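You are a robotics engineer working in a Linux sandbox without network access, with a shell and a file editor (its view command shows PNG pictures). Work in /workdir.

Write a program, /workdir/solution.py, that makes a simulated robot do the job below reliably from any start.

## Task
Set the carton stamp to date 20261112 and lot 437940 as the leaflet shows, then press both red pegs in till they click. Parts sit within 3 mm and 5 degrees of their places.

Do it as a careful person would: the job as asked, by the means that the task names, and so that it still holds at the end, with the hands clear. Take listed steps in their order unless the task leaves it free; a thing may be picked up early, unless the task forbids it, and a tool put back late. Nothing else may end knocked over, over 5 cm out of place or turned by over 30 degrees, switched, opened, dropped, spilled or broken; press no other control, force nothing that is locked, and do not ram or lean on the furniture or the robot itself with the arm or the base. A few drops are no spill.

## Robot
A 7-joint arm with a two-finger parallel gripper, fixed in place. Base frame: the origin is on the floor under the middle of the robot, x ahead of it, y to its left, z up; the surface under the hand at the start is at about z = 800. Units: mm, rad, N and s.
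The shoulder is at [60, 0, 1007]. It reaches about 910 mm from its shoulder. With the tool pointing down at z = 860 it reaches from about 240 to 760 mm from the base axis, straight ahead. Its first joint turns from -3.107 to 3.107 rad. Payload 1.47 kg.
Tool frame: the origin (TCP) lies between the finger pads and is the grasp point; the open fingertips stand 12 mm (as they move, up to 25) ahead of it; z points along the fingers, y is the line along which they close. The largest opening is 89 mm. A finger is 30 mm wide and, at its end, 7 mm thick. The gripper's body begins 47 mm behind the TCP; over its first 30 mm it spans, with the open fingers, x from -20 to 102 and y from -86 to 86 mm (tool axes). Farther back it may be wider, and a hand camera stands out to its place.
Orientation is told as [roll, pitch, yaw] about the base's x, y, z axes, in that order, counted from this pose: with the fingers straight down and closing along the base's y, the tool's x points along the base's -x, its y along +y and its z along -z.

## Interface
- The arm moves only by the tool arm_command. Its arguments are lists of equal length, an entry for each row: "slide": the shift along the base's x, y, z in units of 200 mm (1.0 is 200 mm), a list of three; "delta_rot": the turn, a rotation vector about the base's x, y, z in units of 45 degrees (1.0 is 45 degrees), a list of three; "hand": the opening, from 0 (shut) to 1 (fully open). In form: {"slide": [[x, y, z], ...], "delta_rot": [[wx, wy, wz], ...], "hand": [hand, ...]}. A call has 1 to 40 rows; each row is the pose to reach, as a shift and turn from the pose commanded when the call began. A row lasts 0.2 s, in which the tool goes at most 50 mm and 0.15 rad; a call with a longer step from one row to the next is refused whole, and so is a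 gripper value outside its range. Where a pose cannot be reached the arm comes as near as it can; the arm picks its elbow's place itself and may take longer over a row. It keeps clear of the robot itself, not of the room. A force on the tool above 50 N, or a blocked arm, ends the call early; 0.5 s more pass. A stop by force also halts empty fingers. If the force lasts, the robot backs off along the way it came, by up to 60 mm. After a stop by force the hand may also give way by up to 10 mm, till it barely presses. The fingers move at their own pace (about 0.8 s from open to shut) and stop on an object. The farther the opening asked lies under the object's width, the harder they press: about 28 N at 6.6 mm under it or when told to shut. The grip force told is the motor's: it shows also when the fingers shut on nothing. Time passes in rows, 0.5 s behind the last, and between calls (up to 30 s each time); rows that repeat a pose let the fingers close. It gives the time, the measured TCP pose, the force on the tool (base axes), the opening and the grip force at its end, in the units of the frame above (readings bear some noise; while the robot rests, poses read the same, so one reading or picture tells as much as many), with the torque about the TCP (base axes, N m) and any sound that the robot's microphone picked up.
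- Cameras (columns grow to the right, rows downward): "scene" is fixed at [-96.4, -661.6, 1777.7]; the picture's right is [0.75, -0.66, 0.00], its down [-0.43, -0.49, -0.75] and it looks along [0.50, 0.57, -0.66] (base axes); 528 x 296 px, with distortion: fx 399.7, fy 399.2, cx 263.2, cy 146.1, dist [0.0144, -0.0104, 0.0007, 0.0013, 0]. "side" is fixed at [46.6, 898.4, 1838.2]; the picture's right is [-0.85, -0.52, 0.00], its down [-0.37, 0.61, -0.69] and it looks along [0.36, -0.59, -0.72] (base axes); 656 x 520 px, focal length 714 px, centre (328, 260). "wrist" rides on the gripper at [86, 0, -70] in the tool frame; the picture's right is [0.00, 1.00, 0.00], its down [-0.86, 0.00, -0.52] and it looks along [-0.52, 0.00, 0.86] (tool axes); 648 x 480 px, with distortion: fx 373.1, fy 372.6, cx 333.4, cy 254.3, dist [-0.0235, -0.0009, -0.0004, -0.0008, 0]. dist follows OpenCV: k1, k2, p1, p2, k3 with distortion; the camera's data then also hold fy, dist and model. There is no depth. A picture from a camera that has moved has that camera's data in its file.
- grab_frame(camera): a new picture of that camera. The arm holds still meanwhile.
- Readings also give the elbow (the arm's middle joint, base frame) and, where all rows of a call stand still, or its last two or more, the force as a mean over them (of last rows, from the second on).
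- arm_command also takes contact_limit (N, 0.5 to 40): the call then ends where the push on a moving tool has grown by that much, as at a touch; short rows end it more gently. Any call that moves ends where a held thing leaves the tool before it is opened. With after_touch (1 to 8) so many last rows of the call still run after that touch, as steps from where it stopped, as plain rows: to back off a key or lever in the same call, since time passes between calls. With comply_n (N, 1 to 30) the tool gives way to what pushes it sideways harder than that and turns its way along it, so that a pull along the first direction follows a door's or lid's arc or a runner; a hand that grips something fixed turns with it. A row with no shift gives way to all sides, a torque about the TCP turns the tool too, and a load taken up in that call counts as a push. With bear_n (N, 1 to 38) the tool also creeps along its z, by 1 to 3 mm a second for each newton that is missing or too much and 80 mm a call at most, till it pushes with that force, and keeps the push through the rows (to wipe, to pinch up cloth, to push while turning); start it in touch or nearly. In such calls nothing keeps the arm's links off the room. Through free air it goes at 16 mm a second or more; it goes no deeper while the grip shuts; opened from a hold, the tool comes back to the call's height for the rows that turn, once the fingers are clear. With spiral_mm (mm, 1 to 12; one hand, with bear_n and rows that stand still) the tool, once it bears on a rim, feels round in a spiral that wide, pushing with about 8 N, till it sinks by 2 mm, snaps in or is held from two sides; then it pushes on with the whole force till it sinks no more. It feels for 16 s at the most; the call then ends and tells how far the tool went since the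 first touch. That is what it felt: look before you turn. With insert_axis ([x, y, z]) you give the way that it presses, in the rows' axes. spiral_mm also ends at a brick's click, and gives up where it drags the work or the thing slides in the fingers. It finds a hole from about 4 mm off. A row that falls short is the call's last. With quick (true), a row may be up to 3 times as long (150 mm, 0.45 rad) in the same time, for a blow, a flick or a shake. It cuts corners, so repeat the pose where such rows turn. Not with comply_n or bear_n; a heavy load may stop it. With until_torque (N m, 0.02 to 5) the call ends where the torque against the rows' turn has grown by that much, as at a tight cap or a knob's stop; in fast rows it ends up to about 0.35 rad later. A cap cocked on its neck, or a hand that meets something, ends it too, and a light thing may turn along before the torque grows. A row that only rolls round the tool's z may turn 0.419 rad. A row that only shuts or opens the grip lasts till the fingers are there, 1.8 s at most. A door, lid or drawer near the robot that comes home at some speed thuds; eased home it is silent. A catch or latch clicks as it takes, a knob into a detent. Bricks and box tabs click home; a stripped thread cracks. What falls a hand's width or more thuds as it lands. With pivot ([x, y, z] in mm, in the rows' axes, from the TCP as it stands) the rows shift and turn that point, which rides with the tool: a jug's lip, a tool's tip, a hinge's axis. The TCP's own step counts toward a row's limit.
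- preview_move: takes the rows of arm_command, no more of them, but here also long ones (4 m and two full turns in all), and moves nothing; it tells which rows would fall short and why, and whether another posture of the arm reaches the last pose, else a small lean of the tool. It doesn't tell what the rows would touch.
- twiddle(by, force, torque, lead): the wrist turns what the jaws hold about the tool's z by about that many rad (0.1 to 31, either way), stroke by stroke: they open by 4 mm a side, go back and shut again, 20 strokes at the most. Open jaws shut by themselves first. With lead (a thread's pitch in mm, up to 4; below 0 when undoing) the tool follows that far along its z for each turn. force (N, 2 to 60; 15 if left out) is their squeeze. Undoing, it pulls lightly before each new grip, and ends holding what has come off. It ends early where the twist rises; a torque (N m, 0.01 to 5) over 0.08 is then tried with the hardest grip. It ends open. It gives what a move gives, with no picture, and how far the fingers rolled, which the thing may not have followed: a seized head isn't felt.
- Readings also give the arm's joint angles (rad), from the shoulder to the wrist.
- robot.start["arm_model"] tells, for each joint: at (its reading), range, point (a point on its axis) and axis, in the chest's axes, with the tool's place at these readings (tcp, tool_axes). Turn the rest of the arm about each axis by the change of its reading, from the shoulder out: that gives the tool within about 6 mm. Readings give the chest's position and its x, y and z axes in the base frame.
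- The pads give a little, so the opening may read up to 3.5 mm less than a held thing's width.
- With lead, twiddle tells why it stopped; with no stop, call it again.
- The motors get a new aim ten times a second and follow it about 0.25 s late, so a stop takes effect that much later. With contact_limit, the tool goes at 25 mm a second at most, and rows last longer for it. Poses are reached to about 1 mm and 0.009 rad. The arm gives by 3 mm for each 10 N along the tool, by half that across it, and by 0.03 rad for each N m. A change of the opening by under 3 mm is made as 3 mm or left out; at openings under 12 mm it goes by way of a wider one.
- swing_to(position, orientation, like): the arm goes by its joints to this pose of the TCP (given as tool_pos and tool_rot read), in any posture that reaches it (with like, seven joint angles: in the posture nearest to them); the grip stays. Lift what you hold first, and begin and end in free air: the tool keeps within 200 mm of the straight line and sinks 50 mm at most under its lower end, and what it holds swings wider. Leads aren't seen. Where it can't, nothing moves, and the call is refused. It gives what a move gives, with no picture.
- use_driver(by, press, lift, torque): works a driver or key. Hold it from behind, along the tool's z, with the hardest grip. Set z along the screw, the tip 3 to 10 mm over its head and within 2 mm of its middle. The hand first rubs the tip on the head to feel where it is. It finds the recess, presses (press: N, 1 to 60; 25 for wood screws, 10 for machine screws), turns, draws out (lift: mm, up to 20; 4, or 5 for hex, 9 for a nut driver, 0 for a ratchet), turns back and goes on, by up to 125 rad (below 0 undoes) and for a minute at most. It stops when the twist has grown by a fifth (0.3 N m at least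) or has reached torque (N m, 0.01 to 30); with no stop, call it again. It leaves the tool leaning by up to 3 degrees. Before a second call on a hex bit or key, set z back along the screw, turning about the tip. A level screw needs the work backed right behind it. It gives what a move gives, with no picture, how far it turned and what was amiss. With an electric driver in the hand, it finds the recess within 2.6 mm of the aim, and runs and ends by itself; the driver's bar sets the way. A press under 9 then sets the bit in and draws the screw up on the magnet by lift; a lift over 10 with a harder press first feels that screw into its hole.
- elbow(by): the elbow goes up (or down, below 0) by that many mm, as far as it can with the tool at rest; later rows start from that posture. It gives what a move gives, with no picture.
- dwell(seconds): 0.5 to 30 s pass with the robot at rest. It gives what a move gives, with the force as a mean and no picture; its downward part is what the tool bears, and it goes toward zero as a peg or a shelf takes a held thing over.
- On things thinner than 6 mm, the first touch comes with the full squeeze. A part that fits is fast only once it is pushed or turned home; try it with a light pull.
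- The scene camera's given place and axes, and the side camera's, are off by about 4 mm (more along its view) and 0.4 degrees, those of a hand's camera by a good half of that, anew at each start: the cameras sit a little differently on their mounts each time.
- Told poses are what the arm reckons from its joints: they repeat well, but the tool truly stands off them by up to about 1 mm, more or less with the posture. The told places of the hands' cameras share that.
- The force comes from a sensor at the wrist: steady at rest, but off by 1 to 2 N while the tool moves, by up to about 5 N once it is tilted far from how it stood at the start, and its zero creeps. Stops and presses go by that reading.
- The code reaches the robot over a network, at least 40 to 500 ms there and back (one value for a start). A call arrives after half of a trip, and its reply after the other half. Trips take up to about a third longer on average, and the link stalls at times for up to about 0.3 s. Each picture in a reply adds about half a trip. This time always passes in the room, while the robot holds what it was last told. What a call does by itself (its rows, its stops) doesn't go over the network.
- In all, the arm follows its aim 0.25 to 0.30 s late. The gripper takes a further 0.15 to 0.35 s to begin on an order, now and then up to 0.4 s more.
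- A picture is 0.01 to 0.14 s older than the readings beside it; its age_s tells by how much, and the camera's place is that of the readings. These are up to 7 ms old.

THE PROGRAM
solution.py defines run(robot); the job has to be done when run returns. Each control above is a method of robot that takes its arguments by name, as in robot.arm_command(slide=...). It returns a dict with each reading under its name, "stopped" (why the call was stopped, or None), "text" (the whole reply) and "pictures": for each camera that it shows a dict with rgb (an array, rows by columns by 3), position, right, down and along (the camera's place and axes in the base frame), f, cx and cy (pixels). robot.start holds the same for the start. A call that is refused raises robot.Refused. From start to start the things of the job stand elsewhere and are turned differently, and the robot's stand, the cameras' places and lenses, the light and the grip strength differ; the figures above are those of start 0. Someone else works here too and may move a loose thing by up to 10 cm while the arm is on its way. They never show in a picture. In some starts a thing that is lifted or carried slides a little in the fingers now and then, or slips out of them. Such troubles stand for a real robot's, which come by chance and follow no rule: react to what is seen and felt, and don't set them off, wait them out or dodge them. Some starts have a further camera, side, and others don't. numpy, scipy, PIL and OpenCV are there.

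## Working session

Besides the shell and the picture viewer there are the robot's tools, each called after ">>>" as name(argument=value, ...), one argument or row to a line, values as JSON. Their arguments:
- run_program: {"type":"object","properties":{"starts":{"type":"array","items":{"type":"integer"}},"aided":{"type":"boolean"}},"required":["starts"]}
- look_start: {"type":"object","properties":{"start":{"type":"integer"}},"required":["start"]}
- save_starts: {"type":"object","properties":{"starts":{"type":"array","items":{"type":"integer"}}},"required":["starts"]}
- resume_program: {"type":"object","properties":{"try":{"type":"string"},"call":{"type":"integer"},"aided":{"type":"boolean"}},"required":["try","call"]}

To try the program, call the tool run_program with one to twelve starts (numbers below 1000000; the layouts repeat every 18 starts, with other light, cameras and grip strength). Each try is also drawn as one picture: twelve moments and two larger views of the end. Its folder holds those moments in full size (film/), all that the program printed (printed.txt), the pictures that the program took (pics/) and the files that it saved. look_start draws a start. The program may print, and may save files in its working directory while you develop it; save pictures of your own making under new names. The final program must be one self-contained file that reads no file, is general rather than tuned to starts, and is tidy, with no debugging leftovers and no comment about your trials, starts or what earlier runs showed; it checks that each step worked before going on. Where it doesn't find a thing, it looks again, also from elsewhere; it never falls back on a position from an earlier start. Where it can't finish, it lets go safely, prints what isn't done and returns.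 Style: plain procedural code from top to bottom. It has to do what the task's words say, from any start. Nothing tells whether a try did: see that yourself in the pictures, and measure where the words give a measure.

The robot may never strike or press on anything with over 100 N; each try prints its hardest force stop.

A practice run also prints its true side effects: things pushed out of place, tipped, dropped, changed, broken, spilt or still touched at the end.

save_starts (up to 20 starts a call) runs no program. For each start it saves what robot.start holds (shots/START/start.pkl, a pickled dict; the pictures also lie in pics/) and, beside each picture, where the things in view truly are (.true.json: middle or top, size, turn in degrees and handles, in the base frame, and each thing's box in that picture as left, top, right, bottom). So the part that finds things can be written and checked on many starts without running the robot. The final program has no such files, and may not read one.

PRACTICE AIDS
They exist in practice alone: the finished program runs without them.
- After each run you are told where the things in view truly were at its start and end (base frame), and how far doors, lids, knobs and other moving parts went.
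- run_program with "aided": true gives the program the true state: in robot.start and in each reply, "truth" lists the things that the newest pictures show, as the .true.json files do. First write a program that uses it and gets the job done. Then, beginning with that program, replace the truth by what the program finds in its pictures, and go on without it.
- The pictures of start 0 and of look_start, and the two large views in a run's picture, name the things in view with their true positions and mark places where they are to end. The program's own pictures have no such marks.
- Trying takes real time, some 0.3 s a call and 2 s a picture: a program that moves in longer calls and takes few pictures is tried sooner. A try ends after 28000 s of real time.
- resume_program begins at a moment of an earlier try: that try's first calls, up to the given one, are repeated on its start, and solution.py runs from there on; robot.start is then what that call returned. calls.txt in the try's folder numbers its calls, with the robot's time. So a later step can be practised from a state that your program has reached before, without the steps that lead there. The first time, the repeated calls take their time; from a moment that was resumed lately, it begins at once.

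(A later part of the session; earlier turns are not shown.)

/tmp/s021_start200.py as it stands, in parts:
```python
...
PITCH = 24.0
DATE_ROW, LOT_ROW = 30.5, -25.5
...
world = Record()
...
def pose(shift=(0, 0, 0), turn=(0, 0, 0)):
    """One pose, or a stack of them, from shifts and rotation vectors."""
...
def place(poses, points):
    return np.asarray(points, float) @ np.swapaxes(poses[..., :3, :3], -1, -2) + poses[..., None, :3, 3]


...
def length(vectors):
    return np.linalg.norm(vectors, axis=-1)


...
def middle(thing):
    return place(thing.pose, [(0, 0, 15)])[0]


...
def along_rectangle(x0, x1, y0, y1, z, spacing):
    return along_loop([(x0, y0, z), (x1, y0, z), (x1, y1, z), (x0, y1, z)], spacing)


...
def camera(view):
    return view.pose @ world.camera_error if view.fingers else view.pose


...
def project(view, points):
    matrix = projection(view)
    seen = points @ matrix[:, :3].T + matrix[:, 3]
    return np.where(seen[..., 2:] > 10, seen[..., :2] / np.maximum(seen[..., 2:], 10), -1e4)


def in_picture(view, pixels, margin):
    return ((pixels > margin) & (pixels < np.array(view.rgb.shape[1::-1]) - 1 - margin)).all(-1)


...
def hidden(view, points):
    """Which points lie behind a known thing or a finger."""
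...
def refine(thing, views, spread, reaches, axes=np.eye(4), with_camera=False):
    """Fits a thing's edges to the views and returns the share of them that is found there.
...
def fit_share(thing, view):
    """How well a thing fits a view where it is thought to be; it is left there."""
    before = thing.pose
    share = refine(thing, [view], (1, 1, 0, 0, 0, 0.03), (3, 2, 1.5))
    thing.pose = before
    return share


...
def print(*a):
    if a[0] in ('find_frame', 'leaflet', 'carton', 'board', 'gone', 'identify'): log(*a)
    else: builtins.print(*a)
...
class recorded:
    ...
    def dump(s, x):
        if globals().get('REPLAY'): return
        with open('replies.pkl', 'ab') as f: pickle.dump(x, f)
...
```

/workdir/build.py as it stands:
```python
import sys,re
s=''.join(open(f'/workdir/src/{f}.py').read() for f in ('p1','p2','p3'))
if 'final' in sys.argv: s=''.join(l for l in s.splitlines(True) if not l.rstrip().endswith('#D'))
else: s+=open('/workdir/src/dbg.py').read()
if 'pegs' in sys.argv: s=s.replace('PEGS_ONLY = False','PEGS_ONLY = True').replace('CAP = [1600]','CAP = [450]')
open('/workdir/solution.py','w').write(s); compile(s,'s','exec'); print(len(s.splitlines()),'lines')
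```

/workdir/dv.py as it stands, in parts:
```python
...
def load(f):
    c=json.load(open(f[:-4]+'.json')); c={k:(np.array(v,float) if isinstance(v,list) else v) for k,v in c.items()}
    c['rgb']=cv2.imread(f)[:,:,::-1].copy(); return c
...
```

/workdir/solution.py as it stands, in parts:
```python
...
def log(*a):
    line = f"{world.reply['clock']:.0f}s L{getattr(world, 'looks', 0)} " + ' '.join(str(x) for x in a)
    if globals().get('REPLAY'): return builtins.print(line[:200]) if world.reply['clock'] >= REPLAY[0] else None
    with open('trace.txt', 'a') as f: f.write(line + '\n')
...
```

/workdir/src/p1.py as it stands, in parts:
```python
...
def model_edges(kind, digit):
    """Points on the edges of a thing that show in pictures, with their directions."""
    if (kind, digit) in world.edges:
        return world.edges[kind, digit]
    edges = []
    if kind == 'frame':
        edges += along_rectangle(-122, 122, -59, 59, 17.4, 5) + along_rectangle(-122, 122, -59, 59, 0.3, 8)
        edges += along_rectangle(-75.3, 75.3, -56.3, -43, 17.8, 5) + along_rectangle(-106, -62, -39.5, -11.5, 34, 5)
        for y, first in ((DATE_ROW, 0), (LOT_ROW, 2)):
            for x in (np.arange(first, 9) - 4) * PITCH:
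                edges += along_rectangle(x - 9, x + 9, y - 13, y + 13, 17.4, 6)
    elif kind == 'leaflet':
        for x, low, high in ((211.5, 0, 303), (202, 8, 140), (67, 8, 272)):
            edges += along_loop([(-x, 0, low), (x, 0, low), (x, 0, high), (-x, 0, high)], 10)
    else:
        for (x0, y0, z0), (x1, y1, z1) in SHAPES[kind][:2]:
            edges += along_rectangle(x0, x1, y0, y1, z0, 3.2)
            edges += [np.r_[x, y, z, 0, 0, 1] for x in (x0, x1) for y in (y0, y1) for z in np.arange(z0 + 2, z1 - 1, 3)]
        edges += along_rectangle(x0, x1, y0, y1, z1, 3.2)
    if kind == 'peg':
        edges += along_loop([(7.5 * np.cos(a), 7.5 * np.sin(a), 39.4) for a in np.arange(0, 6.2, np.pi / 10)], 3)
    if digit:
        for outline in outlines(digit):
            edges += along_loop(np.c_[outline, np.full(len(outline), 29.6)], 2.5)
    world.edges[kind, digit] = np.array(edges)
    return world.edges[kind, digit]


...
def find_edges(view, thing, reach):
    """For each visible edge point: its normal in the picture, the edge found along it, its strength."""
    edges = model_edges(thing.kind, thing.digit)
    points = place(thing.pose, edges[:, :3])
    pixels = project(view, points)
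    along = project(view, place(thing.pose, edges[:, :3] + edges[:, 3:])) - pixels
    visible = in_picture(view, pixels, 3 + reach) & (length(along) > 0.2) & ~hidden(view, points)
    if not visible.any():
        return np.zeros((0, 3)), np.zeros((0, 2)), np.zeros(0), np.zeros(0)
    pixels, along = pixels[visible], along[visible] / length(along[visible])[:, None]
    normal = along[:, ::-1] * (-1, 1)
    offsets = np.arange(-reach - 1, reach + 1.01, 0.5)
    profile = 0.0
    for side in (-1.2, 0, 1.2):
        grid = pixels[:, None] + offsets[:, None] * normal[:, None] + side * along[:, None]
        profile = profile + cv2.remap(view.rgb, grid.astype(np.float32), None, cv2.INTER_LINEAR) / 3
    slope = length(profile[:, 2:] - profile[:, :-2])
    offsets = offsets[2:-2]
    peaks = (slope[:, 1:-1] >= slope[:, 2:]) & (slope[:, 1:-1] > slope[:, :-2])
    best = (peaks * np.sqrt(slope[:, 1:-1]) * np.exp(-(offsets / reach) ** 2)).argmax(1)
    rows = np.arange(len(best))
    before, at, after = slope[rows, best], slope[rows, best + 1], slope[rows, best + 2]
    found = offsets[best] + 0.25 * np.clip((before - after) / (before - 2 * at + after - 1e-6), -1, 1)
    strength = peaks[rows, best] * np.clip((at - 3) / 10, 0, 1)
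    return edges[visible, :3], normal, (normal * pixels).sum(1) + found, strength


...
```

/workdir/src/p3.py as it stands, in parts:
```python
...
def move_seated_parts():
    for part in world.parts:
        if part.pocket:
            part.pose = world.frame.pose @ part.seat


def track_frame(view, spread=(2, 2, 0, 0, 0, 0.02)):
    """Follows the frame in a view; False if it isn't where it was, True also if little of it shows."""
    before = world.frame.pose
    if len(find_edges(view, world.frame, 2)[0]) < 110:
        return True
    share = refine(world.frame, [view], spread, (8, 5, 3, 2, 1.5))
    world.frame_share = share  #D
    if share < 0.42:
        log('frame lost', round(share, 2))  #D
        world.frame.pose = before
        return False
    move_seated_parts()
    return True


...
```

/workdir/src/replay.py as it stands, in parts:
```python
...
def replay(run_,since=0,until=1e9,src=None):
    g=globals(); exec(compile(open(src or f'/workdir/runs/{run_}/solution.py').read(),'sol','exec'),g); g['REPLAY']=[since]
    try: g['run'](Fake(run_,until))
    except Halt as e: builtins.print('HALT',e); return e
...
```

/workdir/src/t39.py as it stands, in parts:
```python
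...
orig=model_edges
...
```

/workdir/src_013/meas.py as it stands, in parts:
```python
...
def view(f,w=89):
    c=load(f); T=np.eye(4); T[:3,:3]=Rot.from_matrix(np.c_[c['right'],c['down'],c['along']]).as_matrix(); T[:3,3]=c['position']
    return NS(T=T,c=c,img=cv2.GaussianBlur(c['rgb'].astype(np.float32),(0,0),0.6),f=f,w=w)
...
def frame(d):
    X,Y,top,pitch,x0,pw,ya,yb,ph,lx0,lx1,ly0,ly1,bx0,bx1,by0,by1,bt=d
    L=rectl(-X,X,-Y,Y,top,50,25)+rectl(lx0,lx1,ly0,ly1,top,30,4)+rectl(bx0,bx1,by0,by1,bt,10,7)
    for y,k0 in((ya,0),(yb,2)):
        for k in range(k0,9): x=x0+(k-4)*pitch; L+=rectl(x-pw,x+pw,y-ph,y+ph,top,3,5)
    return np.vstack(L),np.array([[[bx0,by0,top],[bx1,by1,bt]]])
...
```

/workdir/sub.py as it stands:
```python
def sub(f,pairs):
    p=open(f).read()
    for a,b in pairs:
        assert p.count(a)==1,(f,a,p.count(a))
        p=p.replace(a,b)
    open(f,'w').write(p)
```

View /workdir/view/a.png

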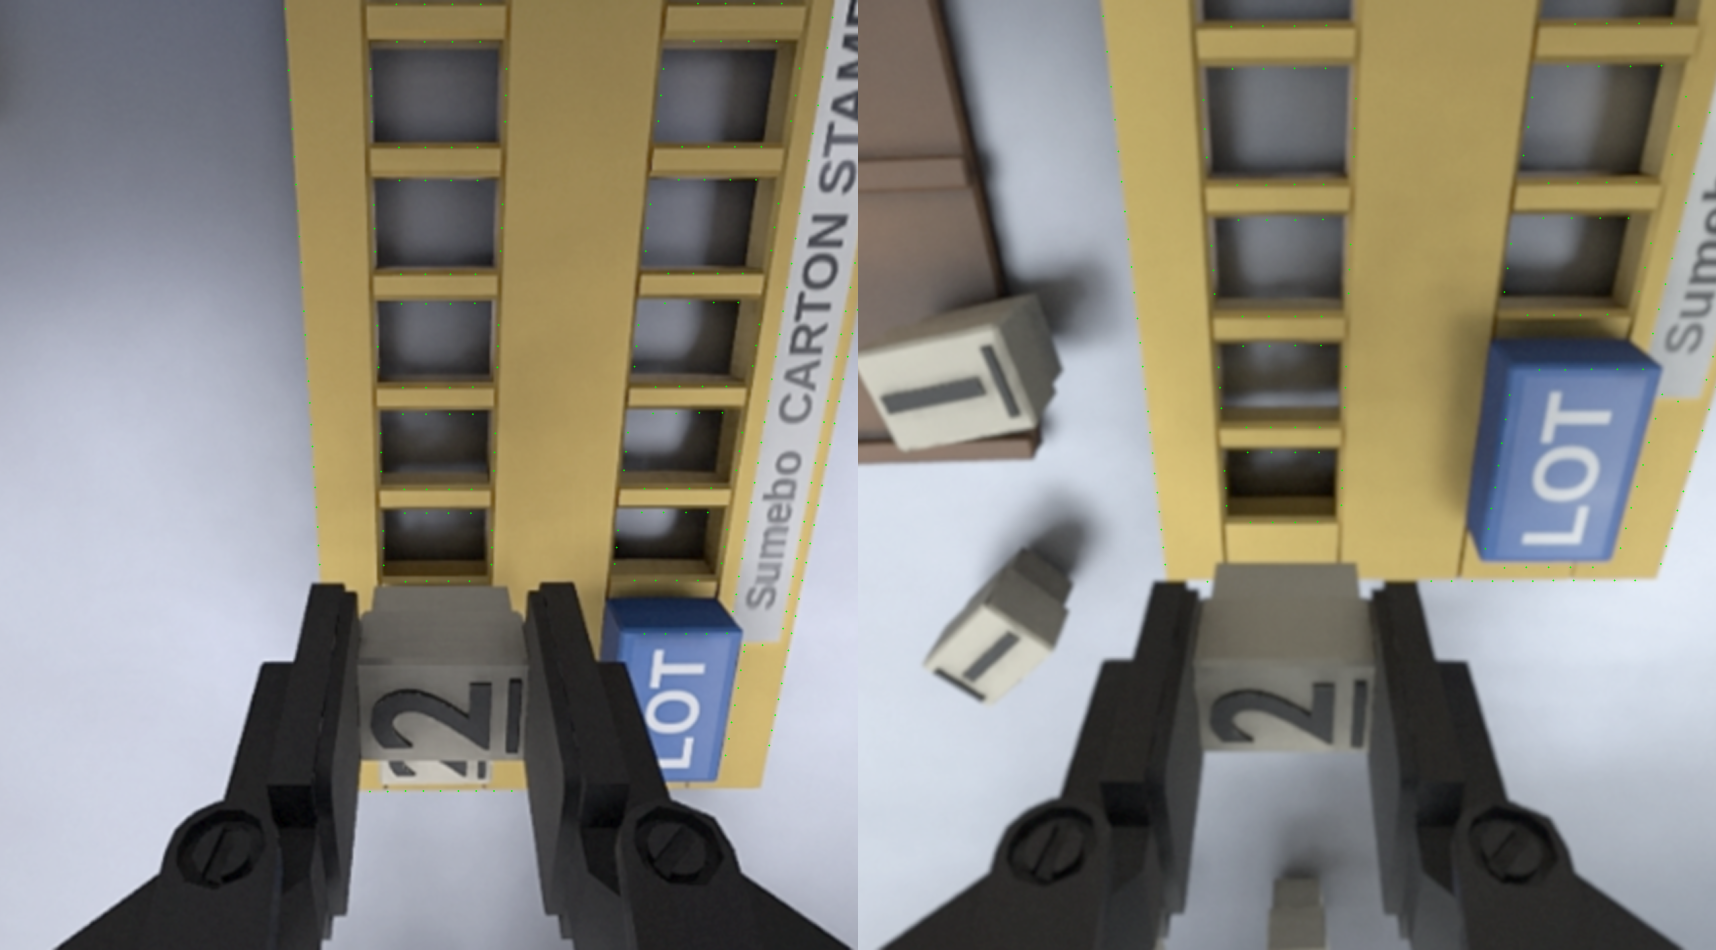

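```bash
cd /workdir && cat > src/t41.py <<'E'
exec(open('/workdir/src/t39.py').read().split('R=[]')[0])
# plane sweep of edge strength in the (x mod 24, z) and (y, z) sections
xs=np.arange(-14,14.01,.1); zs=np.arange(0,22,.1); ys=np.arange(-64,64,.1)
A=np.zeros((len(zs),len(xs))); NA=A+1e-9; B=np.zeros((len(zs),len(ys))); NB=B+1e-9
def strength(view,gr,P,d):
    uv=project(view,place(world.frame.pose,P)); n=project(view,place(world.frame.pose,P+d))-uv; n=n[:,::-1]*(-1,1); n/=length(n)[:,None]+1e-9
    ok=in_picture(view,uv,4); u=uv.astype(np.float32).reshape(len(zs),-1,2); n=n.reshape(len(zs),-1,2)
    gx,gy=[cv2.remap(a,u,None,cv2.INTER_CUBIC) for a in gr]
    s=length(gx*n[...,:1]+gy*n[...,1:])
    return np.minimum(s/8,12),ok.reshape(len(zs),-1)
cnt=0
for run_ in ['021_start%d'%i for i in (190,191,192,193,194,195,196,197,200,204)]:
    for G in pickle.load(open(f'/tmp/tf_{run_}.pkl','rb')):
        if G['share']<0.72: continue
        vars(world).update(copy.deepcopy(G['S'])); world.frame.pose=G['got']; view=G['view']
        if length(camera(view)[:3,3]-middle(world.frame))>260: continue
        cnt+=1
        f=view.rgb.astype(np.float32); gr=[cv2.Sobel(f,cv2.CV_32F,1,0),cv2.Sobel(f,cv2.CV_32F,0,1)]
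        used=[p.pocket for p in world.parts if p.pocket]
        for y,k in product((DATE_ROW,LOT_ROW),range(3,8,2)):
            x=(k-4)*24
            if any((y,j) in used for j in (k-1,k,k+1)): continue
            if hidden(view,place(world.frame.pose,[(x-12,y,18),(x+12,y,18),(x,y-14,18),(x,y+14,18)])).any(): continue
            P=np.stack(np.broadcast_arrays(x+xs[None],y,zs[:,None]),-1).reshape(-1,3); s,ok=strength(view,gr,P,(0,1,0)); A+=s*ok; NA+=ok
            P=np.stack(np.broadcast_arrays(x,ys[None],zs[:,None]),-1).reshape(-1,3); s,ok=strength(view,gr,P,(1,0,0)); ok&=(ys*y>0); B+=s*ok; NB+=ok
print(cnt); A/=NA; B/=NB
pickle.dump((A,B,xs,ys,zs),open('/tmp/sweep.pkl','wb'))
from scipy.ndimage import maximum_filter
for M,u in((A,xs),(B,ys)):
    for i,j in zip(*np.nonzero((M==maximum_filter(M,15))&(M>0.55*M.max()))): print(round(u[j],1),round(zs[i],1),M[i,j].round(1),end=' | ')
    print()
a=cv2.resize(A[::-1]/A.max()*255,None,fx=2,fy=2); b=B[::-1]/B.max()*255
im=np.zeros((a.shape[0]+b.shape[0],b.shape[1]),np.uint8); im[:a.shape[0],:a.shape[1]]=a; im[a.shape[0]:]=b
cv2.imwrite('/workdir/view/a.png',cv2.applyColorMap(im,cv2.COLORMAP_JET))
E
time python3 src/t41.py
```

```text
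206
-14.0 0.0 7.3 | -12.3 0.0 7.8 | 4.1 0.0 6.8 | 12.4 0.0 8.0 | -14.0 0.8 7.3 | 9.5 1.1 7.6 | 4.8 1.4 6.6 | 13.3 1.4 8.3 | -14.0 2.1 7.2 | -10.7 2.6 8.1 | 8.1 3.3 7.7 | -10.9 3.8 8.2 | 12.8 4.0 8.7 | 6.9 4.3 7.1 | -13.2 5.8 7.7 | 5.5 5.9 6.8 | 10.9 6.0 8.0 | 14.0 6.1 7.3 | 7.3 6.5 7.1 | -14.0 7.4 7.8 | -9.5 7.4 9.1 | 14.0 7.6 7.2 | 9.4 7.8 7.8 | -9.1 8.9 9.2 | 7.7 9.8 8.5 | -11.5 13.3 9.8 | 12.5 13.3 9.5 | -7.0 14.7 7.5 | -9.3 16.8 11.3 | 9.2 16.8 11.9 | -10.2 18.7 11.0 | -14.0 18.8 10.0 | 13.7 18.8 11.0 | 10.4 21.7 8.7 | -7.4 21.9 7.1 | 
-62.7 0.0 9.6 | -55.9 0.0 6.6 | -40.9 0.0 9.1 | 15.5 0.0 10.6 | 45.4 0.0 10.4 | -47.8 0.1 7.4 | -38.8 0.3 7.7 | -16.7 1.1 7.1 | -51.2 1.2 7.1 | 62.0 1.5 9.6 | 16.6 1.8 11.1 | 45.2 2.2 10.9 | -55.8 2.5 7.2 | -44.4 3.2 9.9 | 17.0 3.7 11.2 | 15.4 4.0 10.9 | -58.9 4.5 9.1 | 45.0 4.6 10.4 | -15.4 4.7 6.8 | 17.2 4.9 11.4 | -49.6 5.6 7.4 | -58.7 5.7 9.5 | 17.2 5.9 11.4 | -15.0 6.0 6.8 | -44.4 6.5 10.8 | 46.2 6.8 8.2 | 44.8 7.0 10.9 | -38.2 7.1 11.1 | 60.7 7.4 9.8 | 17.2 7.6 11.7 | -58.4 7.7 9.6 | -14.6 7.8 6.9 | 16.0 8.3 11.2 | -60.8 10.5 11.2 | 60.0 10.7 10.0 | 43.9 10.9 11.9 | -46.5 11.8 8.1 | 43.8 11.9 12.0 | -59.8 12.5 10.7 | -35.4 12.9 6.7 | -39.6 13.0 11.4 | 17.6 13.2 12.0 | 17.6 13.3 12.0 | 17.6 13.4 12.0 | 17.7 13.4 12.0 | 17.6 13.5 12.0 | 17.7 13.5 12.0 | 17.7 13.6 12.0 | 17.7 13.7 12.0 | 17.8 13.7 12.0 | 17.7 13.8 12.0 | 17.8 13.8 12.0 | 16.6 13.9 11.6 | 17.7 13.9 12.0 | 17.8 13.9 12.0 | 17.9 13.9 12.0 | 17.7 14.0 12.0 | 17.8 14.0 12.0 | 17.9 14.0 12.0 | 17.7 14.1 12.0 | 17.8 14.1 12.0 | 17.9 14.1 12.0 | 18.0 14.1 12.0 | -39.2 14.2 11.4 | 17.7 14.2 12.0 | 17.8 14.2 12.0 | 17.9 14.2 12.0 | 18.0 14.2 12.0 | 43.7 14.2 12.0 | 17.7 14.3 12.0 | 17.8 14.3 12.0 | 17.9 14.3 12.0 | 18.0 14.3 12.0 | 43.7 14.3 12.0 | 17.7 14.4 12.0 | 17.8 14.4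 12.0 | 17.9 14.4 12.0 | 18.0 14.4 12.0 | 43.6 14.4 12.0 | 43.7 14.4 12.0 | 17.7 14.5 12.0 | 17.8 14.5 12.0 | 17.9 14.5 12.0 | 18.0 14.5 12.0 | 18.1 14.5 12.0 | 43.6 14.5 12.0 | 43.7 14.5 12.0 | 17.8 14.6 12.0 | 17.9 14.6 12.0 | 18.0 14.6 12.0 | 18.1 14.6 12.0 | 43.6 14.6 12.0 | 43.7 14.6 12.0 | 17.8 14.7 12.0 | 17.9 14.7 12.0 | 18.0 14.7 12.0 | 18.1 14.7 12.0 | 43.6 14.7 12.0 | 43.7 14.7 12.0 | 17.8 14.8 12.0 | 17.9 14.8 12.0 | 18.0 14.8 12.0 | 18.1 14.8 12.0 | 43.6 14.8 12.0 | 43.7 14.8 12.0 | 17.8 14.9 12.0 | 17.9 14.9 12.0 | 18.0 14.9 12.0 | 18.1 14.9 12.0 | 43.6 14.9 12.0 | 43.7 14.9 12.0 | 17.8 15.0 12.0 | 17.9 15.0 12.0 | 18.0 15.0 12.0 | 18.1 15.0 12.0 | 43.6 15.0 12.0 | 17.8 15.1 12.0 | 17.9 15.1 12.0 | 18.0 15.1 12.0 | 18.1 15.1 12.0 | 43.6 15.1 12.0 | 17.8 15.2 12.0 | 17.9 15.2 12.0 | 18.0 15.2 12.0 | 18.1 15.2 12.0 | 43.6 15.2 12.0 | 17.8 15.3 12.0 | 17.9 15.3 12.0 | 18.0 15.3 12.0 | 18.1 15.3 12.0 | 17.8 15.4 12.0 | 17.9 15.4 12.0 | 18.0 15.4 12.0 | 18.1 15.4 12.0 | 17.9 15.5 12.0 | 18.0 15.5 12.0 | 18.1 15.5 12.0 | 17.9 15.6 12.0 | 18.0 15.6 12.0 | 18.1 15.6 12.0 | 18.2 15.6 12.0 | 59.0 15.6 10.1 | 17.9 15.7 12.0 | 18.0 15.7 12.0 | 18.1 15.7 12.0 | 18.2 15.7 12.0 | 17.9 15.8 12.0 | 18.0 15.8 12.0 | 18.1 15.8 12.0 | 18.2 15.8 12.0 | 17.9 15.9 12.0 | 18.0 15.9 12.0 | 18.1 15.9 12.0 | 18.2 15.9 12.0 | -12.5 16.0 11.9 | 17.9 16.0 12.0 | 18.0 16.0 12.0 | 18.1 16.0 12.0 | 18.2 16.0 12.0 | 17.9 16.1 12.0 | 18.0 16.1 12.0 | 18.1 16.1 12.0 | 18.2 16.1 12.0 | 17.9 16.2 12.0 | 18.0 16.2 12.0 | 18.1 16.2 12.0 | 18.2 16.2 12.0 | 17.9 16.3 12.0 | 18.0 16.3 12.0 | 18.1 16.3 12.0 | 18.2 16.3 12.0 | -37.8 16.4 11.9 | 18.0 16.4 12.0 | 18.1 16.4 12.0 | 18.2 16.4 12.0 | 18.0 16.5 12.0 | 18.1 16.5 12.0 | 18.2 16.5 12.0 | 18.0 16.6 12.0 | 18.1 16.6 12.0 | 18.2 16.6 12.0 | 18.0 16.7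 12.0 | 18.1 16.7 12.0 | 18.2 16.7 12.0 | 18.3 16.7 12.0 | 18.0 16.8 12.0 | 18.1 16.8 12.0 | 18.2 16.8 12.0 | 18.3 16.8 12.0 | 18.0 16.9 12.0 | 18.1 16.9 12.0 | 18.2 16.9 12.0 | 18.3 16.9 12.0 | 18.0 17.0 12.0 | 18.1 17.0 12.0 | 18.2 17.0 12.0 | 18.3 17.0 12.0 | -43.0 17.1 12.0 | -42.9 17.1 12.0 | 18.0 17.1 12.0 | 18.1 17.1 12.0 | 18.2 17.1 12.0 | 18.3 17.1 12.0 | 43.4 17.1 12.0 | -43.1 17.2 12.0 | -43.0 17.2 12.0 | -42.9 17.2 12.0 | 18.0 17.2 12.0 | 18.1 17.2 12.0 | 18.2 17.2 12.0 | 18.3 17.2 12.0 | 43.4 17.2 12.0 | -43.2 17.3 12.0 | -43.1 17.3 12.0 | -43.0 17.3 12.0 | -42.9 17.3 12.0 | -42.8 17.3 12.0 | 18.1 17.3 12.0 | 18.2 17.3 12.0 | 18.3 17.3 12.0 | 43.4 17.3 12.0 | -43.3 17.4 12.0 | -43.2 17.4 12.0 | -43.1 17.4 12.0 | -43.0 17.4 12.0 | -42.9 17.4 12.0 | -42.8 17.4 12.0 | -42.7 17.4 12.0 | 18.1 17.4 12.0 | 18.2 17.4 12.0 | 18.3 17.4 12.0 | 43.4 17.4 12.0 | -43.4 17.5 12.0 | -43.3 17.5 12.0 | -43.2 17.5 12.0 | -43.1 17.5 12.0 | -43.0 17.5 12.0 | -42.9 17.5 12.0 | -42.8 17.5 12.0 | -42.7 17.5 12.0 | 18.1 17.5 12.0 | 18.2 17.5 12.0 | 18.3 17.5 12.0 | 43.3 17.5 12.0 | 43.4 17.5 12.0 | -52.8 17.6 6.9 | -43.4 17.6 12.0 | -43.3 17.6 12.0 | -43.2 17.6 12.0 | -43.1 17.6 12.0 | -43.0 17.6 12.0 | -42.9 17.6 12.0 | -42.8 17.6 12.0 | -42.7 17.6 12.0 | -42.6 17.6 12.0 | 18.1 17.6 12.0 | 18.2 17.6 12.0 | 18.3 17.6 12.0 | 43.3 17.6 12.0 | 43.4 17.6 12.0 | -43.4 17.7 12.0 | -43.3 17.7 12.0 | -43.2 17.7 12.0 | -43.1 17.7 12.0 | -43.0 17.7 12.0 | -42.9 17.7 12.0 | -42.8 17.7 12.0 | -42.7 17.7 12.0 | -42.6 17.7 12.0 | 18.1 17.7 12.0 | 18.2 17.7 12.0 | 18.3 17.7 12.0 | 43.3 17.7 12.0 | 43.4 17.7 12.0 | -59.3 17.8 11.5 | -55.6 17.8 11.8 | -43.4 17.8 12.0 | -43.3 17.8 12.0 | -43.2 17.8 12.0 | -43.1 17.8 12.0 | -43.0 17.8 12.0 | -42.9 17.8 12.0 | -42.8 17.8 12.0 | -42.7 17.8 12.0 | -42.6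 17.8 12.0 | 18.1 17.8 12.0 | 18.2 17.8 12.0 | 18.3 17.8 12.0 | 18.4 17.8 12.0 | 43.3 17.8 12.0 | 43.4 17.8 12.0 | -43.4 17.9 12.0 | -43.3 17.9 12.0 | -43.2 17.9 12.0 | -43.1 17.9 12.0 | -43.0 17.9 12.0 | -42.9 17.9 12.0 | -42.8 17.9 12.0 | -42.7 17.9 12.0 | -42.6 17.9 12.0 | 18.1 17.9 12.0 | 18.2 17.9 12.0 | 18.3 17.9 12.0 | 18.4 17.9 12.0 | 43.3 17.9 12.0 | 43.4 17.9 12.0 | -43.3 18.0 12.0 | -43.2 18.0 12.0 | -43.1 18.0 12.0 | -43.0 18.0 12.0 | -42.9 18.0 12.0 | -42.8 18.0 12.0 | -42.7 18.0 12.0 | -42.6 18.0 12.0 | 18.1 18.0 12.0 | 18.2 18.0 12.0 | 18.3 18.0 12.0 | 18.4 18.0 12.0 | 43.3 18.0 12.0 | 43.4 18.0 12.0 | -43.3 18.1 12.0 | -43.2 18.1 12.0 | -43.1 18.1 12.0 | -43.0 18.1 12.0 | -42.9 18.1 12.0 | -42.8 18.1 12.0 | -42.7 18.1 12.0 | -42.6 18.1 12.0 | 18.1 18.1 12.0 | 18.2 18.1 12.0 | 18.3 18.1 12.0 | 18.4 18.1 12.0 | 43.3 18.1 12.0 | 43.4 18.1 12.0 | -43.3 18.2 12.0 | -43.2 18.2 12.0 | -43.1 18.2 12.0 | -43.0 18.2 12.0 | -42.9 18.2 12.0 | -42.8 18.2 12.0 | -42.7 18.2 12.0 | -42.6 18.2 12.0 | 18.1 18.2 12.0 | 18.2 18.2 12.0 | 18.3 18.2 12.0 | 18.4 18.2 12.0 | 43.2 18.2 12.0 | 43.3 18.2 12.0 | 43.4 18.2 12.0 | -43.3 18.3 12.0 | -43.2 18.3 12.0 | -43.1 18.3 12.0 | -43.0 18.3 12.0 | -42.9 18.3 12.0 | -42.8 18.3 12.0 | -42.7 18.3 12.0 | -42.6 18.3 12.0 | 18.2 18.3 12.0 | 18.3 18.3 12.0 | 18.4 18.3 12.0 | 43.2 18.3 12.0 | 43.3 18.3 12.0 | 43.4 18.3 12.0 | -43.2 18.4 12.0 | -43.1 18.4 12.0 | -43.0 18.4 12.0 | -42.9 18.4 12.0 | -42.8 18.4 12.0 | -42.7 18.4 12.0 | 18.2 18.4 12.0 | 18.3 18.4 12.0 | 18.4 18.4 12.0 | 43.2 18.4 12.0 | 43.3 18.4 12.0 | 43.4 18.4 12.0 | -43.1 18.5 12.0 | -43.0 18.5 12.0 | -42.9 18.5 12.0 | -42.8 18.5 12.0 | 18.2 18.5 12.0 | 18.3 18.5 12.0 | 18.4 18.5 12.0 | 43.2 18.5 12.0 | 43.3 18.5 12.0 | 43.4 18.5 12.0 | -43.1 18.6 12.0 | -43.0 18.6 12.0 | -42.9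 18.6 12.0 | -42.8 18.6 12.0 | 18.2 18.6 12.0 | 18.3 18.6 12.0 | 18.4 18.6 12.0 | 43.2 18.6 12.0 | 43.3 18.6 12.0 | -43.0 18.7 12.0 | -42.9 18.7 12.0 | 18.2 18.7 12.0 | 18.3 18.7 12.0 | 18.4 18.7 12.0 | 43.2 18.7 12.0 | 43.3 18.7 12.0 | 18.2 18.8 12.0 | 18.3 18.8 12.0 | 18.4 18.8 12.0 | 43.2 18.8 12.0 | 43.3 18.8 12.0 | 18.2 18.9 12.0 | 18.3 18.9 12.0 | 18.4 18.9 12.0 | 43.2 18.9 12.0 | 43.3 18.9 12.0 | 18.3 19.0 12.0 | 18.4 19.0 12.0 | 18.5 19.0 12.0 | 43.2 19.0 12.0 | 43.3 19.0 12.0 | 18.3 19.1 12.0 | 18.4 19.1 12.0 | 18.5 19.1 12.0 | 43.2 19.1 12.0 | 43.3 19.1 12.0 | 18.3 19.2 12.0 | 18.4 19.2 12.0 | 18.5 19.2 12.0 | 43.2 19.2 12.0 | 43.3 19.2 12.0 | 18.3 19.3 12.0 | 18.4 19.3 12.0 | 18.5 19.3 12.0 | 43.1 19.3 12.0 | 43.2 19.3 12.0 | 43.3 19.3 12.0 | 18.3 19.4 12.0 | 18.4 19.4 12.0 | 18.5 19.4 12.0 | 43.1 19.4 12.0 | 43.2 19.4 12.0 | 43.3 19.4 12.0 | 18.3 19.5 12.0 | 18.4 19.5 12.0 | 18.5 19.5 12.0 | 43.1 19.5 12.0 | 43.2 19.5 12.0 | 43.3 19.5 12.0 | -58.2 19.6 11.4 | 18.3 19.6 12.0 | 18.4 19.6 12.0 | 18.5 19.6 12.0 | 43.1 19.6 12.0 | 43.2 19.6 12.0 | 43.3 19.6 12.0 | 18.4 19.7 12.0 | 18.5 19.7 12.0 | 43.1 19.7 12.0 | 43.2 19.7 12.0 | 43.3 19.7 12.0 | 18.4 19.8 12.0 | 18.5 19.8 12.0 | 43.1 19.8 12.0 | 43.2 19.8 12.0 | 18.4 19.9 12.0 | 18.5 19.9 12.0 | 43.1 19.9 12.0 | 43.2 19.9 12.0 | 18.4 20.0 12.0 | 18.5 20.0 12.0 | 18.6 20.0 12.0 | 43.1 20.0 12.0 | 43.2 20.0 12.0 | 18.4 20.1 12.0 | 18.5 20.1 12.0 | 18.6 20.1 12.0 | 43.1 20.1 12.0 | 43.2 20.1 12.0 | 18.4 20.2 12.0 | 18.5 20.2 12.0 | 18.6 20.2 12.0 | 43.0 20.2 12.0 | 43.1 20.2 12.0 | 43.2 20.2 12.0 | 18.4 20.3 12.0 | 18.5 20.3 12.0 | 18.6 20.3 12.0 | 43.0 20.3 12.0 | 43.1 20.3 12.0 | 43.2 20.3 12.0 | -42.1 20.4 11.6 | 18.4 20.4 12.0 | 18.5 20.4 12.0 | 18.6 20.4 12.0 | 43.0 20.4 12.0 | 43.1 20.4 12.0 | 43.2 20.4 12.0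 | 18.4 20.5 12.0 | 18.5 20.5 12.0 | 18.6 20.5 12.0 | 43.0 20.5 12.0 | 43.1 20.5 12.0 | 43.2 20.5 12.0 | -37.3 20.6 11.1 | 18.4 20.6 12.0 | 18.5 20.6 12.0 | 18.6 20.6 12.0 | 43.0 20.6 12.0 | 43.1 20.6 12.0 | 43.2 20.6 12.0 | 18.4 20.7 12.0 | 18.5 20.7 12.0 | 18.6 20.7 12.0 | 43.0 20.7 12.0 | 43.1 20.7 12.0 | 43.2 20.7 12.0 | 18.4 20.8 12.0 | 18.5 20.8 12.0 | 18.6 20.8 12.0 | 43.0 20.8 12.0 | 43.1 20.8 12.0 | 43.2 20.8 12.0 | 43.4 20.8 12.0 | 18.5 20.9 12.0 | 18.6 20.9 12.0 | 43.0 20.9 12.0 | 43.1 20.9 12.0 | 43.2 20.9 12.0 | 43.4 20.9 12.0 | 18.5 21.0 12.0 | 18.6 21.0 12.0 | 42.9 21.0 12.0 | 43.0 21.0 12.0 | 43.1 21.0 12.0 | 43.2 21.0 12.0 | 43.4 21.0 12.0 | 18.5 21.1 12.0 | 18.6 21.1 12.0 | 18.7 21.1 12.0 | 42.9 21.1 12.0 | 43.0 21.1 12.0 | 43.1 21.1 12.0 | 43.4 21.1 12.0 | 18.5 21.2 12.0 | 18.6 21.2 12.0 | 18.7 21.2 12.0 | 42.9 21.2 12.0 | 43.0 21.2 12.0 | 43.1 21.2 12.0 | 43.4 21.2 12.0 | 18.5 21.3 12.0 | 18.6 21.3 12.0 | 42.9 21.3 12.0 | 43.0 21.3 12.0 | 43.1 21.3 12.0 | 43.4 21.3 12.0 | 42.9 21.4 12.0 | 43.0 21.4 12.0 | 43.1 21.4 12.0 | 43.4 21.4 12.0 | -13.0 21.5 7.7 | 42.9 21.5 12.0 | 43.0 21.5 12.0 | 43.1 21.5 12.0 | 43.4 21.5 12.0 | 42.9 21.6 12.0 | 43.0 21.6 12.0 | 43.1 21.6 12.0 | 42.9 21.7 12.0 | 43.0 21.7 12.0 | 43.1 21.7 12.0 | 42.9 21.8 12.0 | 43.0 21.8 12.0 | 43.1 21.8 12.0 | -55.7 21.9 11.0 | -52.9 21.9 7.4 | -35.1 21.9 7.2 | 42.9 21.9 12.0 | 43.0 21.9 12.0 | 43.1 21.9 12.0 | 57.8 21.9 10.2 | 
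real	0m27.053s
user	0m24.679s
sys	0m3.079s
```

View /workdir/view/a.png

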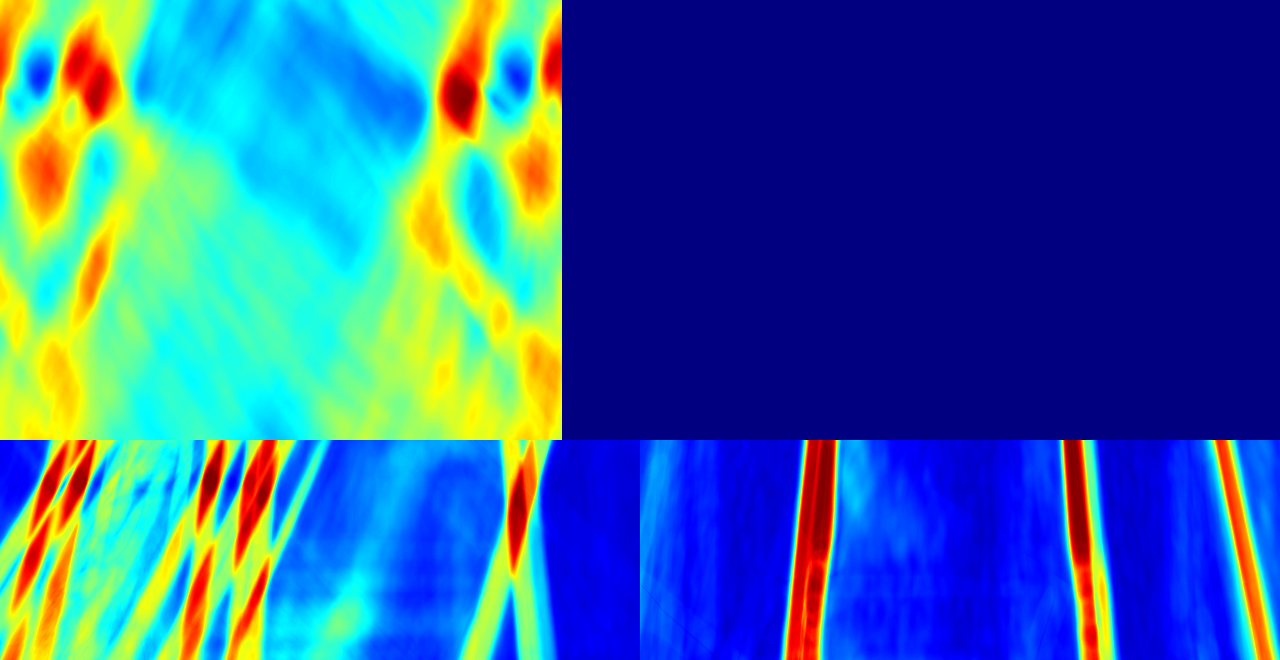

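```bash
cd /workdir && cat > src/t42.py <<'E'
exec(open('/workdir/src/t39.py').read().split('def with_digits')[0])
def frame_edges(rims):
    e=along_rectangle(-122, 122, -59, 59, 17.4, 5) + along_rectangle(-122, 122, -59, 59, 0.3, 8)
    e+=along_rectangle(-75.3, 75.3, -56.3, -43, 17.8, 5) + along_rectangle(-106, -62, -39.5, -11.5, 34, 5)
    for y, first in ((DATE_ROW, 0), (LOT_ROW, 2)):
        for x in (np.arange(first, 9) - 4) * PITCH:
            for a,b,z,s in rims: e+=along_rectangle(x-a,x+a,y-b,y+b,z,s)
    return np.array(e)
V={'A':frame_edges([(9,13,17.4,6)]),'B':frame_edges([(9.5,13,17.4,6)]),'C':frame_edges([(9.1,12.8,16.9,8),(10,13.8,18,8)]),'D':frame_edges([(9.2,12.8,16.9,6)])}
def digits():
    E=[np.zeros((0,6))]
    for p in world.parts:
        if p.pocket and p.digit:
            e=orig('block',p.digit); e=e[e[:,2]>29]
            E.append(np.c_[place(p.seat,e[:,:3]),e[:,3:]@p.seat[:3,:3].T])
    return np.vstack(E)
R=[]
for run_ in sys.argv[1:]:
    for G in pickle.load(open(f'/tmp/tf_{run_}.pkl','rb')):
        if 'last' not in G: continue
        pk=pose(((G['pocket'][1]-4)*24,G['pocket'][0],5)); true=(G['got']@pk)[:3,3]+G['last']
        row=[]
        for name in V:
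            vars(world).update(copy.deepcopy(G['S'])); before=world.frame.pose
            world.edges['frame',None]=np.vstack([V[name],digits()]); fits=[]
            for sx,sy,a in [(0,0,0),(4,0,0),(-4,0,0),(0,4,0),(0,-4,0),(0,0,.035),(0,0,-.035)]:
                world.frame.pose=before@pose((sx,sy,0),(0,0,a))
                for _ in range(2): s=refine(world.frame,[G['view']],G['spread'],(8,5,3,2,1.5))
                p=world.frame.pose; fits.append(np.r_[s,length((p-before)[:2,3]),(p[:3,:3].T@(true-(p@pk)[:3,3]))[:2]])
            row.append(fits)
        R.append((run_,G['t'],G['pocket'],np.array(row)))
pickle.dump(R,open(f'/tmp/R_{sys.argv[1]}.pkl','wb'))
E
(python3 src/t42.py 021_start19{0,1,2,3,4} > /tmp/a.txt 2>&1 &  python3 src/t42.py 021_start{195,196,197,200,204} > /tmp/b.txt 2>&1; wait; cat /tmp/a.txt /tmp/b.txt | cut -c1-190 | tail); cat > /tmp/ev.py <<'E'
import pickle,numpy as np
np.set_printoptions(suppress=True,precision=2,linewidth=200)
R=pickle.load(open('/tmp/R_021_start190.pkl','rb'))+pickle.load(open('/tmp/R_021_start195.pkl','rb'))
F=np.array([r[3] for r in R])
for v in range(F.shape[1]):
  for pen in (None,0,0.01,0.02):
    f=F[:,v]; i=np.zeros(len(f),int) if pen is None else (f[...,0]-pen*f[...,1]).argmax(1); e=f[np.arange(len(f)),i]
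    d=e[:,2:]-np.median(e[:,2:],0)
    print('ABCD'[v],pen,'share',e[:,0].mean().round(2),e[:,0].min().round(2),'med',np.median(e[:,2:],0),'std',d.std(0),'mad',np.median(abs(d),0),[(R[k][0][-3:],round(R[k][1])) for k in np.nonzero(abs(d).max(1)>2.2)[0]])
E
python3 /tmp/ev.py
```

```text
A None share 0.72 0.34 med [-0.28  0.15] std [0.88 0.48] mad [0.48 0.24] [('190', 84), ('190', 209), ('194', 300), ('195', 538), ('197', 450)]
A 0 share 0.74 0.64 med [-0.34  0.14] std [0.87 0.44] mad [0.52 0.24] [('190', 209), ('197', 153), ('197', 450)]
A 0.01 share 0.74 0.64 med [-0.34  0.14] std [0.87 0.43] mad [0.52 0.24] [('190', 209), ('197', 153), ('197', 450)]
A 0.02 share 0.74 0.6 med [-0.34  0.14] std [0.75 0.43] mad [0.51 0.24] [('190', 209), ('197', 450)]
B None share 0.72 0.38 med [-0.1   0.13] std [0.85 0.48] mad [0.45 0.22] [('190', 84), ('190', 209), ('190', 406), ('194', 300), ('195', 538)]
B 0 share 0.73 0.64 med [-0.02  0.13] std [0.77 0.43] mad [0.46 0.22] [('190', 209), ('190', 406), ('197', 450)]
B 0.01 share 0.73 0.64 med [-0.02  0.13] std [0.77 0.43] mad [0.46 0.22] [('190', 209), ('190', 406), ('197', 450)]
B 0.02 share 0.73 0.64 med [-0.02  0.13] std [0.77 0.43] mad [0.46 0.22] [('190', 209), ('190', 406), ('197', 450)]
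C None share 0.8 0.34 med [-0.11  0.08] std [0.8  0.48] mad [0.41 0.25] [('190', 84), ('194', 300), ('195', 538), ('197', 450), ('200', 1074)]
C 0 share 0.81 0.56 med [-0.11  0.06] std [0.7  0.45] mad [0.44 0.24] [('197', 450)]
C 0.01 share 0.81 0.56 med [-0.11  0.07] std [0.7  0.45] mad [0.45 0.24] [('197', 450)]
C 0.02 share 0.81 0.56 med [-0.11  0.07] std [0.7  0.45] mad [0.45 0.24] [('197', 450)]
D None share 0.83 0.36 med [-0.17  0.08] std [0.78 0.48] mad [0.44 0.22] [('195', 538), ('197', 450), ('200', 1074)]
D 0 share 0.84 0.56 med [-0.14  0.08] std [0.72 0.45] mad [0.41 0.22] [('197', 450)]
D 0.01 share 0.84 0.56 med [-0.14  0.09] std [0.72 0.45] mad [0.41 0.22] [('197', 450)]
D 0.02 share 0.84 0.56 med [-0.14  0.09] std [0.72 0.45] mad [0.41 0.22] [('197', 450)]
```

```bash
cd /workdir && python3 - <<'E'
from sub import sub
sub('src/p1.py',[
("edges += along_rectangle(x - 9, x + 9, y - 13, y + 13, 17.4, 6)","edges += along_rectangle(x - 9.2, x + 9.2, y - 12.8, y + 12.8, 16.9, 6)"),
("""    return world.edges[kind, digit]


# ---------------------------------------------------------------- pictures
""","""    return world.edges[kind, digit]


def edges_of(thing):
    \"\"\"A thing's edges; the digits that sit in the frame count among the frame's.\"\"\"
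    edges = [model_edges(thing.kind, thing.digit)]
    for part in world.parts:
        if thing is world.frame and part.pocket and part.digit:
            block = model_edges(part.kind, part.digit)
            edges.append(block[block[:, 2] > 29] + np.r_[part.seat[:3, 3], 0, 0, 0])
    return np.vstack(edges)


# ---------------------------------------------------------------- pictures
"""),
("""    edges = model_edges(thing.kind, thing.digit)
    points = place(thing.pose, edges[:, :3])""","""    edges = edges_of(thing)
    points = place(thing.pose, edges[:, :3])"""),
])
sub('src/p3.py',[
("""    before = world.frame.pose
    if len(find_edges(view, world.frame, 2)[0]) < 110:
        return True
    share = refine(world.frame, [view], spread, (8, 5, 3, 2, 1.5))
    world.frame_share = share  #D
    if share < 0.42:
        log('frame lost', round(share, 2))  #D
        world.frame.pose = before
        return False
    move_seated_parts()
    return True
""","""    before, fits = world.frame.pose, []
    if len(find_edges(view, world.frame, 2)[0]) < 110:
        return True
    for x, y, yaw in np.vstack([np.zeros(3), np.diag([4, 4, 0.035]), -np.diag([4, 4, 0.035])]):
        world.frame.pose = before @ pose((x, y, 0), (0, 0, yaw))
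        for _ in range(2):
            share = refine(world.frame, [view], spread, (8, 5, 3, 2, 1.5))
        fits.append((share - 0.015 * length((world.frame.pose - before)[:2, 3]), world.frame.pose))
        if share > 0.8:
            break
    merit, best = max(fits, key=itemgetter(0))
    world.frame_share = merit  #D
    if merit < 0.42: log('frame lost', round(merit, 2))  #D
    world.frame.pose = best if merit > 0.42 else before
    move_seated_parts()
    return merit > 0.42
"""),
])
E
python3 build.py; cat > src/t43.py <<'E'
exec(open('/workdir/src/replay.py').read())
import copy,time
np.set_printoptions(suppress=True,precision=2,linewidth=200)
g=globals(); exec(compile(open('/workdir/solution.py').read(),'sol','exec'),g); print=builtins.print; REPLAY=[1e9]
world.edges={}; world.reply={'clock':0}
R=[]; rng=np.random.default_rng(0); t0=time.time()
for run_ in sys.argv[1:]:
    for G in pickle.load(open(f'/tmp/tf_{run_}.pkl','rb')):
        vars(world).update(copy.deepcopy(G['S'])); before=world.frame.pose; world.frame_share=np.nan
        track_frame(G['view'],G['spread']); s=world.frame_share; d=length((world.frame.pose-before)[:2,3])
        f=np.nan
        if rng.random()<0.3:
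            vars(world).update(copy.deepcopy(G['S'])); a=rng.random()*6.3; r=rng.uniform(12,60); world.frame.pose=before@pose((r*np.cos(a),r*np.sin(a),0),(0,0,rng.normal()*.05)); move_seated_parts(); world.frame_share=np.nan
            track_frame(G['view'],G['spread']); f=world.frame_share
            if length((world.frame.pose-before)[:2,3])<4: f=np.nan
        R.append((G['share'],s,d,f))
R=np.array(R); print(len(R),round(time.time()-t0)); q=[0,1,5,25,50,75,95,99,100]
for k in range(4): print(np.nanpercentile(R[:,k],q))
E
(python3 src/t43.py 021_start19{0,2,3} > /tmp/a.txt 2>&1 &  python3 src/t43.py 021_start{195,197,200} > /tmp/b.txt 2>&1; wait; cat /tmp/a.txt /tmp/b.txt | cut -c1-190 | tail -20)
```

```text
1741 lines
159 82
[0.33 0.39 0.54 0.68 0.72 0.78 0.88 0.92 0.98]
[0.57 0.59 0.64 0.75 0.81 0.86 0.91 0.98 0.99]
[0.   0.   0.11 0.37 0.59 0.93 2.67 4.9  5.25]
[0.02 0.04 0.07 0.14 0.18 0.25 0.35 0.46 0.48]
164 107
[0.33 0.37 0.52 0.64 0.7  0.76 0.86 0.91 0.98]
[0.48 0.53 0.6  0.72 0.77 0.84 0.91 0.95 0.95]
[0.   0.   0.12 0.58 1.11 1.67 3.37 4.82 7.68]
[0.05 0.06 0.08 0.15 0.17 0.25 0.38 0.4  0.41]
```

```bash
cd /workdir && cat > src/t44.py <<'E'
exec(open('/workdir/src/t43.py').read().split('R=[]')[0])
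R=[]
for run_ in sys.argv[1:]:
    for G in pickle.load(open(f'/tmp/tf_{run_}.pkl','rb')):
        vars(world).update(copy.deepcopy(G['S'])); world.frame_share=np.nan
        track_frame(G['view'],G['spread']); best=world.frame.pose; S=[]
        for x in (0,24,-24):
            world.frame.pose=best@pose((x,0,0)); move_seated_parts(); S.append(fit_share(world.frame,G['view']))
        R.append(S+[sum(bool(p.pocket) for p in world.parts)])
R=np.array(R); q=[0,1,5,25,50,75,95,99,100]
for m in (R[:,3]==0,(R[:,3]>0)&(R[:,3]<4),R[:,3]>=4):
    print(m.sum(),'alias',np.percentile(R[m,1:3].max(1),q),'diff',np.percentile(R[m,0]-R[m,1:3].max(1),q))
E
(python3 src/t44.py 021_start19{0,2,3} > /tmp/a.txt 2>&1 &  python3 src/t44.py 021_start{195,197,200} > /tmp/b.txt 2>&1; wait; cat /tmp/a.txt /tmp/b.txt | cut -c1-190 | tail -20); grep -h "moved\|someone" runs/021_start200/printed.txt | head -5
```

```text
9 alias [0.52 0.52 0.52 0.54 0.63 0.66 0.73 0.76 0.77] diff [0.09 0.09 0.11 0.18 0.18 0.22 0.27 0.29 0.29]
24 alias [0.32 0.34 0.42 0.54 0.58 0.69 0.77 0.79 0.79] diff [0.08 0.09 0.11 0.17 0.23 0.25 0.36 0.42 0.44]
126 alias [0.38 0.39 0.47 0.53 0.59 0.65 0.74 0.79 0.85] diff [-0.01  0.    0.07  0.17  0.22  0.27  0.34  0.39  0.4 ]
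4 alias [0.39 0.39 0.4  0.44 0.55 0.66 0.69 0.7  0.7 ] diff [0.07 0.07 0.08 0.13 0.16 0.18 0.2  0.21 0.21]
21 alias [0.33 0.35 0.41 0.46 0.59 0.72 0.78 0.79 0.79] diff [-0.01  0.01  0.09  0.15  0.21  0.27  0.33  0.34  0.34]
139 alias [0.39 0.4  0.44 0.52 0.56 0.63 0.71 0.75 0.76] diff [0.02 0.02 0.08 0.16 0.21 0.27 0.35 0.37 0.39]
```

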